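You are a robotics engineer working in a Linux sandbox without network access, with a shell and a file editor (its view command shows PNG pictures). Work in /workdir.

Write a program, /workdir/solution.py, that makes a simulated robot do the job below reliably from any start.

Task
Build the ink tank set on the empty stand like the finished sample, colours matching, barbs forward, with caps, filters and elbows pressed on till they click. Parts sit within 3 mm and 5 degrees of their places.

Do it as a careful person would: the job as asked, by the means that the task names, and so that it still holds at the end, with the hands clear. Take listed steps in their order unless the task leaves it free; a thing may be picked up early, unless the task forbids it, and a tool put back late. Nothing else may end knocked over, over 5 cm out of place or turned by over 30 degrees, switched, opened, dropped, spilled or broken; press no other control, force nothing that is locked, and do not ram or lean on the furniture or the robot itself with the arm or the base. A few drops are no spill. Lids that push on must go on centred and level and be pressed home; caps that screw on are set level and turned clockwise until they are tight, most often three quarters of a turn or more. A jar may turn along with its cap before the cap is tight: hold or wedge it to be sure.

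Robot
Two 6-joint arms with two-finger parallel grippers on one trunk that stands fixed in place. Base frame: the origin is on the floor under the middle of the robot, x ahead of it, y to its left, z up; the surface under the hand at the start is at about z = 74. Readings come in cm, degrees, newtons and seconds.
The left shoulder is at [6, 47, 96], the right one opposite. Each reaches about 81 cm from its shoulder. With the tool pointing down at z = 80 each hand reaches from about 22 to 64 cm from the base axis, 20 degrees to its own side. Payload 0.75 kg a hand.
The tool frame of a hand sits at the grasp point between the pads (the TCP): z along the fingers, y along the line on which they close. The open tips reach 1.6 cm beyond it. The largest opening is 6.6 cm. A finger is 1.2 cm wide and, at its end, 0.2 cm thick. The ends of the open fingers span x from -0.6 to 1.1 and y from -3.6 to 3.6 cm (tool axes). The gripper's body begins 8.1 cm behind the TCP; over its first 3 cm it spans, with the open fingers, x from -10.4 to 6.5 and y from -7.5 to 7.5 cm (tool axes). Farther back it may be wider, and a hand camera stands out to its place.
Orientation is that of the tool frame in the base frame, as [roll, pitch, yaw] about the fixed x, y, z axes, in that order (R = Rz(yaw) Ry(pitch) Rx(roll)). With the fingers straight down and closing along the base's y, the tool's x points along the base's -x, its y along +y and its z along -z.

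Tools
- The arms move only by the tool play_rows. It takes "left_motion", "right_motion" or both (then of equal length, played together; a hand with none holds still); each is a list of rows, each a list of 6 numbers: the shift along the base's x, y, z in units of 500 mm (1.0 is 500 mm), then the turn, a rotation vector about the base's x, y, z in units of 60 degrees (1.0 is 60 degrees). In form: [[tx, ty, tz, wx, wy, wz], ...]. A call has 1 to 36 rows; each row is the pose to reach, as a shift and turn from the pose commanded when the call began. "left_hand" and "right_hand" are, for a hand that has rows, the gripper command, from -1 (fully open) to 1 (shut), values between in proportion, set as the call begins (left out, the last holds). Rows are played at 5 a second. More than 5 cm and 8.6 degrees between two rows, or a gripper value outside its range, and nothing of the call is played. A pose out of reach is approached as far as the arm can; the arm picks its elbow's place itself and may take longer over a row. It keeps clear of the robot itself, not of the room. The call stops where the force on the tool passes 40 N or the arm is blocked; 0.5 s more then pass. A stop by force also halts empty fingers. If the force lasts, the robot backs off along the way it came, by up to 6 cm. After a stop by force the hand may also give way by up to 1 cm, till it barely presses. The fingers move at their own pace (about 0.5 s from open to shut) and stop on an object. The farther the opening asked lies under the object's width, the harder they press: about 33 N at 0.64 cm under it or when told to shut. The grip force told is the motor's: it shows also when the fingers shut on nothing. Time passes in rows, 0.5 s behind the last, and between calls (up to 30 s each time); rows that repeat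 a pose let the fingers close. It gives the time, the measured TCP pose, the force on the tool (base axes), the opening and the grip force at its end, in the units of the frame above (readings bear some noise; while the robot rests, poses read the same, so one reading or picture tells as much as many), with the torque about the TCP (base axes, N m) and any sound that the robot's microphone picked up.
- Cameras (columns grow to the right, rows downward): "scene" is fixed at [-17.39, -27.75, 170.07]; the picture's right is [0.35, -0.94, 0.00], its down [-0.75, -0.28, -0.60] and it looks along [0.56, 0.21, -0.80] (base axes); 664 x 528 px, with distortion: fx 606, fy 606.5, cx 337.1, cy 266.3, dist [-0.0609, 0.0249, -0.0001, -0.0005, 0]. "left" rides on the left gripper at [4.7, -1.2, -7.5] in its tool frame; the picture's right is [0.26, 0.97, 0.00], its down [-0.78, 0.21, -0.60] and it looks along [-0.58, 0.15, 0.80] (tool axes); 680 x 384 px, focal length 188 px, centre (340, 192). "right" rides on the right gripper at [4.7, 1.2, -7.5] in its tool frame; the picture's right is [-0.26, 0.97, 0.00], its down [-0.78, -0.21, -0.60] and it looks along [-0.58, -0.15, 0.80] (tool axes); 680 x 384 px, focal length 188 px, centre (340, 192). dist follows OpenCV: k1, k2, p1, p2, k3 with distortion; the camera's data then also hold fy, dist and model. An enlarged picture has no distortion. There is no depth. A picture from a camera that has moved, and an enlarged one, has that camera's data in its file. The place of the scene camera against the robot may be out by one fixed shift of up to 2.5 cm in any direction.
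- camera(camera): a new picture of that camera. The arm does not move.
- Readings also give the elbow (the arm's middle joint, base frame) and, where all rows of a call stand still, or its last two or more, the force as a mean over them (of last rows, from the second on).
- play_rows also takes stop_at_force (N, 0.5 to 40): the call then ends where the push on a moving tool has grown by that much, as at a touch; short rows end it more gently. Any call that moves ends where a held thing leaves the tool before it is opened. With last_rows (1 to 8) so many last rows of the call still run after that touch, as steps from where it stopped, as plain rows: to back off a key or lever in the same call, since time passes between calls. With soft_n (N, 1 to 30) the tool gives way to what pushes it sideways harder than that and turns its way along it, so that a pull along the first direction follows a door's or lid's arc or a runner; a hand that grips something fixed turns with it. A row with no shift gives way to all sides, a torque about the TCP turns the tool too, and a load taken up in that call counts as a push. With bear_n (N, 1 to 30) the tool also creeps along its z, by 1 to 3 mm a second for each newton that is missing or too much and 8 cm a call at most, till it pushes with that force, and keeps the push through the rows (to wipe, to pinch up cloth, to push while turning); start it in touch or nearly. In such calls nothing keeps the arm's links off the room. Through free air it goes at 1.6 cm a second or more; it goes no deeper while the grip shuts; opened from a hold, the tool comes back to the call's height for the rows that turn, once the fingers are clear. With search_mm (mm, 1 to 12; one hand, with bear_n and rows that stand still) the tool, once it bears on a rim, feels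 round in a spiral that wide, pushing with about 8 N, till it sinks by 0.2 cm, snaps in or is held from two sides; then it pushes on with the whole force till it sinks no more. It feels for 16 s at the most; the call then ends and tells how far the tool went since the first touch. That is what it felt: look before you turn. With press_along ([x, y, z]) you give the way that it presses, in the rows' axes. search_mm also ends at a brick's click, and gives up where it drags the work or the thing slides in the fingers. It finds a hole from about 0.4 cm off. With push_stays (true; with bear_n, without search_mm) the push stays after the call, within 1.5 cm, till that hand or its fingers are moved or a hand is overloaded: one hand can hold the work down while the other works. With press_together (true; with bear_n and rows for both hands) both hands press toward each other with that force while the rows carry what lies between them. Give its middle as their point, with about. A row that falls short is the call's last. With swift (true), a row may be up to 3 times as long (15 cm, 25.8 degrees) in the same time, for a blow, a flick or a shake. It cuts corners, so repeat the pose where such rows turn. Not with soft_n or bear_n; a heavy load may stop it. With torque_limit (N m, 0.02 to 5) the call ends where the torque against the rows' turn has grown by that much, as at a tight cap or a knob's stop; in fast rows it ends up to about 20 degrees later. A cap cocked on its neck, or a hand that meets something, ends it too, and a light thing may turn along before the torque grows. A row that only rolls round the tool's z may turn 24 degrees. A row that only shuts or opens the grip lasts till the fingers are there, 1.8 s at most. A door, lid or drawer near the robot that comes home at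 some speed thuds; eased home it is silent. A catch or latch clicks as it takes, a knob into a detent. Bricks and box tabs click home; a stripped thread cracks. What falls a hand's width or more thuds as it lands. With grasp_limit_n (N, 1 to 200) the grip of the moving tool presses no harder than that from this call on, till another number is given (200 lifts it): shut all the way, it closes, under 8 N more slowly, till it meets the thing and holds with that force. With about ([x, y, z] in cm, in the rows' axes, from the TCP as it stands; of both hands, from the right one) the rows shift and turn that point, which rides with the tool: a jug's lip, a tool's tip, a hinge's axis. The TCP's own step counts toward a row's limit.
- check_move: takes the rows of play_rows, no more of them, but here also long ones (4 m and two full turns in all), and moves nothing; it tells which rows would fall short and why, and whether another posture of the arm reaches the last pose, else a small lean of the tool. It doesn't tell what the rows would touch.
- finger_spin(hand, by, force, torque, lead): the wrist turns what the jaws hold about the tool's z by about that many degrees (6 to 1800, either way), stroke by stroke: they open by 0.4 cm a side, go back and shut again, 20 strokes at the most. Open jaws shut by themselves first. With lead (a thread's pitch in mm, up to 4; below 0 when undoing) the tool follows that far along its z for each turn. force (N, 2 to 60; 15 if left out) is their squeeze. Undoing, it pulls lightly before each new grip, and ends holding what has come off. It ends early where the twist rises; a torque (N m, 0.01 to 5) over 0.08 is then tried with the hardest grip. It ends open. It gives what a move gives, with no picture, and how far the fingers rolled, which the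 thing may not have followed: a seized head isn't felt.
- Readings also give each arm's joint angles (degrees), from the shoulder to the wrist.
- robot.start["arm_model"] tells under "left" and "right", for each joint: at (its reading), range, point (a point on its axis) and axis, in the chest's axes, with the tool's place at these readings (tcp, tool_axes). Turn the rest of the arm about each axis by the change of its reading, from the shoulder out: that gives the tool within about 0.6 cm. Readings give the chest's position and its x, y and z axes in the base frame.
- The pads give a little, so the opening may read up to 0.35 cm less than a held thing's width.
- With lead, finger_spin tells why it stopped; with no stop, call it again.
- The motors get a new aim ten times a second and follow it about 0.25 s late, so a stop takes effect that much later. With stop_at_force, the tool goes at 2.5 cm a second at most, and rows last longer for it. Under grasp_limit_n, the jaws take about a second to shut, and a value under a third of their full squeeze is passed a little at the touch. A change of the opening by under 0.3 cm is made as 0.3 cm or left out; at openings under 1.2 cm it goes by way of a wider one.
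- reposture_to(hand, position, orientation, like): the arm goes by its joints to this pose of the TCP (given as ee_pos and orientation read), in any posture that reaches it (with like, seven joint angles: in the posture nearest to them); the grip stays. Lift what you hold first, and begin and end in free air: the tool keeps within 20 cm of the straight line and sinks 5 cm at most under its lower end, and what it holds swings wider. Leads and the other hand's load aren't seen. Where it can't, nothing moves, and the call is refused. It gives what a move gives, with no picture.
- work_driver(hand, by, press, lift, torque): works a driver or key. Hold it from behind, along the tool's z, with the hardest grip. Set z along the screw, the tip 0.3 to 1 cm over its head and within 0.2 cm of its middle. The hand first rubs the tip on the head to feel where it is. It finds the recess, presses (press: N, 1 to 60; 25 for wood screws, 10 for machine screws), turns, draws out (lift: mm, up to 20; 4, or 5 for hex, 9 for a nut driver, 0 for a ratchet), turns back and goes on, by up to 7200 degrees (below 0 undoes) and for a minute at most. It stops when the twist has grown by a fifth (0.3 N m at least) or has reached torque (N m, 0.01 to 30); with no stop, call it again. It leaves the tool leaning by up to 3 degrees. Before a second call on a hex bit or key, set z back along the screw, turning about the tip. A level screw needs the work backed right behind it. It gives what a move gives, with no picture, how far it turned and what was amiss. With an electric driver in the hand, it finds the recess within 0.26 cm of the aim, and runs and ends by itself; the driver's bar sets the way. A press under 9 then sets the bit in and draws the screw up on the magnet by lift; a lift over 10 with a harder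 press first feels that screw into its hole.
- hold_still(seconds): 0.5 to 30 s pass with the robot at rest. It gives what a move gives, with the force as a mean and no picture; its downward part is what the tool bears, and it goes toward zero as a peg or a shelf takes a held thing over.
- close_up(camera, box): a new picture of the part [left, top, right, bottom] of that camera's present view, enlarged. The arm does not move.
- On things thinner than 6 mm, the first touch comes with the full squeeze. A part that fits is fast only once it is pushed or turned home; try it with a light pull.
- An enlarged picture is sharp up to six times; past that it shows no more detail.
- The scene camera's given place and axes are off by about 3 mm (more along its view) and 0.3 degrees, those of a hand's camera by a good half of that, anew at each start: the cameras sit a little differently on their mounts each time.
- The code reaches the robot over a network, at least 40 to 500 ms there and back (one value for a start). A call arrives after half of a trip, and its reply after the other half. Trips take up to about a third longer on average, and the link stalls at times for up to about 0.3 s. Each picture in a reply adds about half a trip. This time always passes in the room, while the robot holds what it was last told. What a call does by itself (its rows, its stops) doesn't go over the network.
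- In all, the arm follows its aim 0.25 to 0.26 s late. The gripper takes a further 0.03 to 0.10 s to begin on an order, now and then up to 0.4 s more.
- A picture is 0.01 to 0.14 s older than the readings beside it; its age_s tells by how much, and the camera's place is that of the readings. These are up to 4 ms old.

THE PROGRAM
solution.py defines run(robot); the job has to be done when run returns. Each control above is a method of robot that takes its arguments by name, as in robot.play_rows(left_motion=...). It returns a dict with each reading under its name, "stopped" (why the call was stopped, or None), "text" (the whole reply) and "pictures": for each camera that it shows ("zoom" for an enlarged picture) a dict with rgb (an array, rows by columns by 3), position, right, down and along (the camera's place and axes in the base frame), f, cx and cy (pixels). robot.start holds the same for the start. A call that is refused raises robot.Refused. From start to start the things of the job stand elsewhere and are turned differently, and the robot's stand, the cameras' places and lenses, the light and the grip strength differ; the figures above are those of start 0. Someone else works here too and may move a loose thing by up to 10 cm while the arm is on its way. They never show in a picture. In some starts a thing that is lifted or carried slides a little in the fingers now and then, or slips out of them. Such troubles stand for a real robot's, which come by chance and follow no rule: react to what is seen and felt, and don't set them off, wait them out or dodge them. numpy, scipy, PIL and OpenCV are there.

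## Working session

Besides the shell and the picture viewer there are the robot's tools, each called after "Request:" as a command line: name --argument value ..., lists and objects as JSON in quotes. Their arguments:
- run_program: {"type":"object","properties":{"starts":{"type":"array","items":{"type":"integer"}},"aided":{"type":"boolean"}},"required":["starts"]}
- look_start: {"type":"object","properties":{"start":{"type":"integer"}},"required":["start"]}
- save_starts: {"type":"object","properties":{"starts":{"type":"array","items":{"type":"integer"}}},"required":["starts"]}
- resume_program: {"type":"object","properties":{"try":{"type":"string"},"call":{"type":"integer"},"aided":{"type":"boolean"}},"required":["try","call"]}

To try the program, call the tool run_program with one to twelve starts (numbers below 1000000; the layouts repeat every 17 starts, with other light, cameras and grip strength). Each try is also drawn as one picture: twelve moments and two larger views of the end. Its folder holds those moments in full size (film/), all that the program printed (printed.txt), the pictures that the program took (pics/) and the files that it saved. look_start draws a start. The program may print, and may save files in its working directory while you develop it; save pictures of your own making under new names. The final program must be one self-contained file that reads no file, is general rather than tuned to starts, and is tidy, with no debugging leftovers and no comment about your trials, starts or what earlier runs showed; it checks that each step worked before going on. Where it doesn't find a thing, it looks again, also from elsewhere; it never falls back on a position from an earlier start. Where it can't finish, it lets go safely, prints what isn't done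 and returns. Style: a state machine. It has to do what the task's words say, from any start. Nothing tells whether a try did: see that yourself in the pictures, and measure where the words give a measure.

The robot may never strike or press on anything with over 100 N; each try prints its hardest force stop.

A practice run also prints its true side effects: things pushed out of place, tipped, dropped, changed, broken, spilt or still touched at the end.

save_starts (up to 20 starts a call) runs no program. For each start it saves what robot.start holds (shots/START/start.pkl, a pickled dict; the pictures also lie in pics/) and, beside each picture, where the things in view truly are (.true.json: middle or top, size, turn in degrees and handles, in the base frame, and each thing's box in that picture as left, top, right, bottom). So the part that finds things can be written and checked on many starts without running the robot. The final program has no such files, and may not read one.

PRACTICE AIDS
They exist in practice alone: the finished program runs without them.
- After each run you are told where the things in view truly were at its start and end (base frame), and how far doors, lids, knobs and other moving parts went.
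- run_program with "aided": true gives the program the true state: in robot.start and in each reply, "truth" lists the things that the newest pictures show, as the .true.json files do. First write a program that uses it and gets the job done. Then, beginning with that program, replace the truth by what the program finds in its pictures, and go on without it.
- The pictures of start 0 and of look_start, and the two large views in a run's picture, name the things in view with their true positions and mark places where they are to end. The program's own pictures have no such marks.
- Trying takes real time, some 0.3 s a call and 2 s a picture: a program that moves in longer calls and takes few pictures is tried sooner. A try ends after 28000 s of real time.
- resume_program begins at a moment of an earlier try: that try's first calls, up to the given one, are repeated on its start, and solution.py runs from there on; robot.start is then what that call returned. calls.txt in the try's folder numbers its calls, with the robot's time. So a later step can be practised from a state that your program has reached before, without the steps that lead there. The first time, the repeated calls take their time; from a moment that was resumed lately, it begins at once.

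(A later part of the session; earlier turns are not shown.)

```bash
cd /workdir && n=$(grep -n "^class Job\|^class Machine\|^class Assembly" solution.py | head -1 | cut -d: -f1); echo $n; grep -n "^class \|^def run" solution.py; tail -330 solution.py
```

```text
185:class Shape:
472:class Kind:
526:class Slot:
560:class View:
682:class Fit:
774:class Interrupted(Exception):
785:class Arm:
970:class Calibration:
1010:class Part:
1019:class Bench:
1419:class Move:
1549:class Builder:
1942:def run(robot):
        see_held(self.bench, self.part)
        change = step_between(self.move.grasp, inv(self.part.T))
        return self.arm.gap < 0.2 or norm(change[:3]) > 0.35 or norm(change[3:]) > 6 * DEG

    def let_go(self):
        """Open the fingers and lift them clear of the part."""
        part, arm = self.part, self.arm
        part.holder, part.T = None, self.bench.pose_of(part)
        arm.play([arm.q], **arm.opening(self.move.end_gap))
        arm.rise(self.headroom(arm.tool()) + 1.5, 0.3)

    def see_placed(self):
        """Look at the part that has been let go on its seat: its pose there, or None if it is not on it."""
        bench, part, arm = self.bench, self.part, self.arm
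        part.slot, part.T = self.slot, self.slot.T
        seat = see_seat(bench, arm, self.slot)
        self.seat = self.seat if seat is None else part.kind.spun_like(seat, self.seat)
        part.slot, part.T = None, self.seat
        view = arm.picture(apply(self.seat, part.shape.box(0.5)))
        T = see(bench, arm, view, part.shape, self.seat, doubt(0.2, (0.7, 0.7, 6)), 0.5, [part], (-8, 0, 8))
        return None if T is None or norm((T - self.seat)[:2, 3]) > 0.4 else inv(self.seat) @ T

    # Getting to know the robot and the bench

    def calibrate(self):
        """Look at the stand from many postures of both arms, and read the colours of its pegs."""
        bench, calibration, votes = self.bench, None, collections.Counter()
        for arm in bench.arms[::-1]:
            self.arm = arm
            sight = seek_stand(bench, arm, AHEAD if bench.stand is None else bench.stand[:2, 3])
            if sight is None:
                return self.setback("the stand is not to be seen", self.calibrate)
            mounted = find_mount(arm)
            stand = arm.camera(sight[0].q) @ sight[1].T
            calibration = calibration or Calibration(bench.arms, stand)
            if norm((stand - calibration.stand())[:2, 3]) > 5:
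                return self.setback("the stand has moved", self.calibrate)
            calibration.add(arm, *sight)
            used, good = [arm.q], 0
            while good < 5:
                bench.stand = calibration.stand()
                if bench.room is None or norm(bench.room - bench.stand) < 3:
                    bench.room = bench.stand
                tools = bench.viewpoints(arm, apply(bench.stand, STAND.middle), (25, 30, 38), (5, 15, 25, 35))
                novelty = norm((arm.joints(tools)[:, None] - used) * (2, 1, 1, 1, 1, 0.5), axis=2).min(1)
                bench.go(arm, tools[np.argmax(novelty)], WIDEST)
                mounted = mounted or find_mount(arm)
                used.append(arm.q)
                view, fit = stand_fit(bench, arm, max(3 - good, 1.3))
                if fit.score > 0.62:
                    good += 1
                    calibration.add(arm, view, fit)
                    screens = bench.screens(arm, view, [STAND])
                    votes.update((colour_of(view, [PEG], fit.T @ shift(PEG_X, y), screens), y) for y in POCKETS_Y)
                elif len(used) > good + 3:
                    return self.setback("the stand has moved", self.calibrate)
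        bench.stand = calibration.stand()
        bench.slots = all_slots(max(itertools.permutations(COLOURS),
                                    key=lambda order: sum(votes[pair] for pair in zip(order, POCKETS_Y))))
        return self.survey

    def survey(self):
        """Look over the whole bench for the parts."""
        for y in self.STRIPS:
            scan(self.bench, y, self.SLANTS[0])
        self.bench.unexplored = []
        return self.choose

    def choose(self):
        """Pick the next slot. One that keeps failing waits for others, as far as the order of building allows."""
        bench = self.bench
        empty = [slot for slot in bench.slots if slot not in bench.filled()]
        ready = [slot for slot in empty if (slot.kind is empty[0].kind or empty[0].kind.clicks)
                 and bench.loose(slot.sort) and self.setbacks[slot] < self.PATIENCE]
        if bench.missing() and self.searches < (2 if ready else 5):
            return self.search
        if not ready:
            return self.finish
        self.slot = min(ready, key=lambda slot: self.setbacks[slot] // 6)
        self.part = min(bench.loose(self.slot.sort),
                        key=lambda part: norm(part.T[:3, 3] - apply(bench.stand, (-15, 0, 0))) + 30 * part.refusals)
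        return self.locate

    def search(self):
        """Look for missing parts, from where one was last seen outward, each time from other places."""
        bench, known, slant = self.bench, list(self.bench.parts), self.SLANTS[self.searches % len(self.SLANTS)]
        strips = np.unique(np.clip(self.lost_at + 4 * self.searches + np.arange(-121, 111, 11), -49, 47))
        looks = {functools.partial(scan, bench, y, slant): abs(y - self.lost_at) for y in strips}
        if any(slot.kind is PLATE for slot in bench.filled()):
            looks[functools.partial(scan_set, bench)] = abs(self.lost_at) + 12
        for look in sorted(looks, key=looks.get):
            look()
            if not bench.missing() and all(part in known or part.score > CONVINCING for part in bench.parts):
                break
        self.searches += 1
        return self.choose

    def find_stand(self):
        """Look for the stand from afar, with the part still in the hand."""
        sight = seek_stand(self.bench, self.arm, self.bench.stand[:2, 3])
        if sight is None:
            return self.setback("the stand is not to be seen", self.check_hold)
        self.bench.stand = levelled(self.arm.camera() @ sight[1].T)
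        return self.check_hold

    # Taking and carrying a part

    def locate(self):
        """Plan the part's next move, hover over it and see that it is there."""
        bench, part = self.bench, self.part
        if part.refusals > 2:
            self.lose(part)
            return self.setback("it cannot be gripped", self.choose)
        move = self.move = plan_move(bench, part, self.slot)
        if move is None:
            part.refusals += 1
            return self.setback("there is no way to grip it", self.choose)
        arm, tool = move.arm, move.start @ move.grasp
        self.arm, self.misses = arm, 0
        bench.go(arm, arm.tool(arm.raised(tool, np.array([self.headroom(tool) + 2.5]))[0]), move.start_gap)
        for board in bench.loose(("grey", BOARD)):
            if board.shape.nearest(apply(inv(board.T) @ part.T, part.shape.vertices)) < 2:
                see_loose(bench, arm, board, 0.8)
        kinds = SMALL if part.kind in SMALL else [part.kind]
        seen = examine(bench, arm, kinds, apply(part.T, part.shape.box(1.2)), 2, part)
        if seen.sort != part.sort or seen.score < -0.08:
            bench.shunned.append(tool)
            self.lose(part)
            bench.note(seen)
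            return self.setback("it is not where it was", self.choose)
        part.T, part.score = part.kind.spun_like(seen.T, move.start), max(seen.score, 0)
        change = step_between(move.start, part.T)
        if norm(change[:2]) > 1 or norm(change[3:]) > 10 * DEG:
            return self.setback("it lies otherwise", self.locate)
        return self.grip

    def grip(self):
        """Look once more from close by, shut the fingers on the part, and see by their gap that they have it."""
        bench, part, arm, move = self.bench, self.part, self.arm, self.move
        arm.line(shift(z=self.headroom(part.T @ move.grasp) + 0.6) @ part.T @ move.grasp)
        if not see_loose(bench, arm, part, 0.5):
            bench.shunned.append(part.T @ move.grasp)
            return self.setback("it is not where it was", self.locate)
        tool = part.T @ move.grasp
        arrived = arm.descend(tool, self.headroom(tool) + 0.3)
        held = inv(arm.tool()) @ part.T
        if arrived:
            arm.play([arm.q], **arm.opening(0))
        if not -0.45 < arm.gap - move.hold.width < 0.2:
            part.refusals += 1
            bench.shunned.append(tool)
            arm.set_gap(move.start_gap)
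            return self.setback("the grip has missed", self.locate)
        off_centre = apply(held @ move.grasp, FINGERTIP)[1]
        part.holder, part.T, part.refusals = arm, shift(y=-off_centre) @ held, 0
        arm.rise(1.5, 0.3)
        return self.check_hold

    def check_hold(self):
        """See whether, and how, the hand holds the part. One that has fallen may have upset others."""
        bench, part = self.bench, self.part
        if self.arm.gap > 0.2:
            see_held(bench, part)
            return self.carry
        spot = bench.pose_of(part)[:2, 3]
        self.lose(part)
        bench.parts = [other for other in bench.parts
                       if other.slot or other.kind is BOARD or norm(other.T[:2, 3] - spot) > 2.2 * part.shape.radius]
        return self.setback("the hand is empty", self.choose)

    def carry(self):
        """Take the part over its slot or, if it needs another hold for that, over a free spot."""
        bench, part, arm = self.bench, self.part, self.arm
        final = self.move.hold.final and self.misses < 2 and self.setbacks[self.slot] < self.PATIENCE
        move = plan_move(bench, part, self.slot, self.move.hold._replace(cost=0, final=final))
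        if move is None:
            part.T, self.misses = inv(self.move.grasp), np.inf
            return self.setback("there is no way on with this hold", self.carry)
        self.move = move
        bench.go(arm, (approach(bench, self.slot) if move.final else shift(z=2.0)) @ move.end @ inv(part.T))
        return self.align if move.final else self.set_down

    def set_down(self):
        """Put the part on the free spot, and see that it stays there."""
        bench, part, arm = self.bench, self.part, self.arm
        if np.isfinite(self.misses) and self.hold_changed():
            return self.setback("it has moved in the fingers", self.check_hold)
        arm.line(shift(z=0.4) @ self.move.end @ inv(part.T), 0.3)
        arm.touch_down(part.T[:3, 3], 2.5)
        arm.ease()
        self.let_go()
        if not see_loose(bench, arm, part, 0.6):
            self.lose(part)
            return self.setback("it has not stayed put", self.choose)
        return self.choose

    # Putting a part in its place

    def align(self):
        """Bring the part to just over its seat."""
        bench, part, arm = self.bench, self.part, self.arm
        for _ in range(3):
            if self.hold_changed():
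                self.misses += 0.5
                return self.setback("it has moved in the fingers", self.check_hold)
            seat = see_seat(bench, arm, self.slot)
            if seat is None:
                bench.shunned.append(self.move.end @ self.move.grasp)
                return self.setback("the stand is not where it was", self.find_stand)
            self.seat = part.kind.spun_like(seat, self.move.end)
            miss = step_between(bench.pose_of(part), self.seat)
            if norm(miss[:2]) < 0.4 and norm(miss[3:]) < 2 * DEG:
                break
            arm.line(self.seat @ shift(z=part.kind.entry + 1.8) @ inv(part.T))
        arm.poise(part.T[:3, 3], self.seat @ shift(z=part.kind.entry) @ inv(part.T))
        return self.insert

    def insert(self):
        """Let the part sink onto its counterpart, and feel round if it comes to rest on the rim."""
        part, arm = self.part, self.arm
        arm.clicked, inside = False, part.kind.entry - 0.43
        entered = self.sinks_under(inside)
        if not entered:
            inside = max(inside, self.height() - 0.35)
            arm.feel(part.T[:3, 3], 0.25 + 0.1 * self.misses, 2)
            entered = self.sinks_under(inside)
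        if (not entered or self.astray()) and not arm.clicked:
            return self.setback("it does not go in", self.back_off)
        if self.height() > 0.5:
            arm.line(shift(z=-self.height()) @ arm.tool(), 0.15)
        return self.press

    def press(self):
        """Push the part home. Without a click, look that it really sits on its counterpart before letting go."""
        part, arm = self.part, self.arm
        arm.press(part.T[:3, 3], (12, 19, 26) if part.kind.clicks else (5,))
        if not (part.kind.clicks and arm.clicked):
            see_held(self.bench, part)
            if self.height() > 0.45 or self.astray() or arm.gap < 0.2:
                return self.setback("it does not go home", self.back_off)
        self.let_go()
        return self.tamp if part.kind.clicks and not arm.clicked else self.inspect

    def back_off(self):
        """Lift the part off its seat for another try."""
        self.misses += 1
        self.bench.shunned.append(self.arm.tool())
        self.arm.ease()
        self.arm.rise(self.part.kind.entry + 2.0 - self.height(), 0.2)
        return self.check_hold

    def tamp(self):
        """Press the part home with the fingertips on its top, on one spot after another in case it is cocked."""
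        part, arm = self.part, self.arm
        height, radius, gap = part.kind.crown
        for spot in radius * np.array([(0, 0), (1, 0), (-0.5, 0.85), (-0.5, -0.85)]):
            placed = self.see_placed()
            if placed is None:
                break
            tool = self.seat @ self.move.grasp
            edge = FINGERTIP - EX * np.clip(3 * tool[2, 0], -0.5, 0.5)
            tool = shift(*apply(self.seat @ placed, height * EZ) + (*spot, 0) - apply(tool, edge)) @ tool
            arm.line(shift(z=1.3) @ tool, 0.3, **arm.opening(gap))
            arm.poise(edge, tool)
            arm.sink(edge, apply(arm.tool() - tool, edge)[2] + 0.25, 5)
            arm.press(edge, (15, 22, 29, 36))
            arm.rise(2, 0.3)
            arm.set_gap(self.move.end_gap)
            if arm.clicked:
                return self.inspect
        return self.setback("it does not click", self.locate)

    def inspect(self):
        """See the part in its place, and whether its barb, if it has one, points forward."""
        part, placed = self.part, self.see_placed()
        if placed is None and not self.arm.clicked:
            return self.setback("it is not in its place", self.locate)
        part.slot, part.T = self.slot, self.slot.T
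        self.twist = yaw_of(placed) if part.kind is ELBOW and placed is not None else 0
        return self.straighten if abs(self.twist) > 3 and self.misses < 5 else self.choose

    def straighten(self):
        """Turn an elbow on its peg."""
        arm = self.arm
        self.misses += 1
        tool = self.seat @ turn("z", self.twist) @ self.move.grasp
        if arm.descend(tool, self.headroom(tool) + 0.3):
            arm.play([arm.q], **arm.opening(0))
            arm.line(arm.tool() @ inv(self.move.grasp) @ turn("z", -self.twist) @ self.move.grasp, 0.15)
            arm.play([arm.q], **arm.opening(self.move.end_gap))
        arm.rise(self.headroom(arm.tool()) + 1.5, 0.3)
        return self.inspect if arm.clicked else self.tamp

    # Ending

    def recover(self):
        """After a move that was cut short, get clear and see what the hand holds."""
        bench = self.bench
        for arm in bench.arms:
            if arm.stopped:
                arm.set_gap(0 if bench.load_of(arm) else arm.gap + 0.5)
                arm.rise(1.5, 0.3)
        if bench.unexplored:
            return self.survey if bench.slots else self.calibrate
        if not bench.load_of(self.arm):
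            return self.choose
        return self.find_stand if self.arm.gap > 0.2 else self.check_hold

    def give_up(self):
        """Lower what the hand holds until it rests on something, and let it go."""
        if self.bench.load_of(self.arm):
            with contextlib.suppress(*self.mishaps):
                self.arm.touch_down(self.part.T[:3, 3], 15)
                self.arm.ease()
                self.let_go()
        return self.finish

    def finish(self):
        """Take the hands clear, and say what is not done."""
        with contextlib.suppress(*self.mishaps):
            self.bench.park()
        empty = [str(slot) for slot in self.bench.slots if slot not in self.bench.filled()]
        if not self.bench.slots:
            print("Not done: the stand was not found.")
        else:
            print("Not done: " + ", ".join(empty) + "." if empty else "The set is complete.")


def run(robot):
    Builder(robot).run()
```

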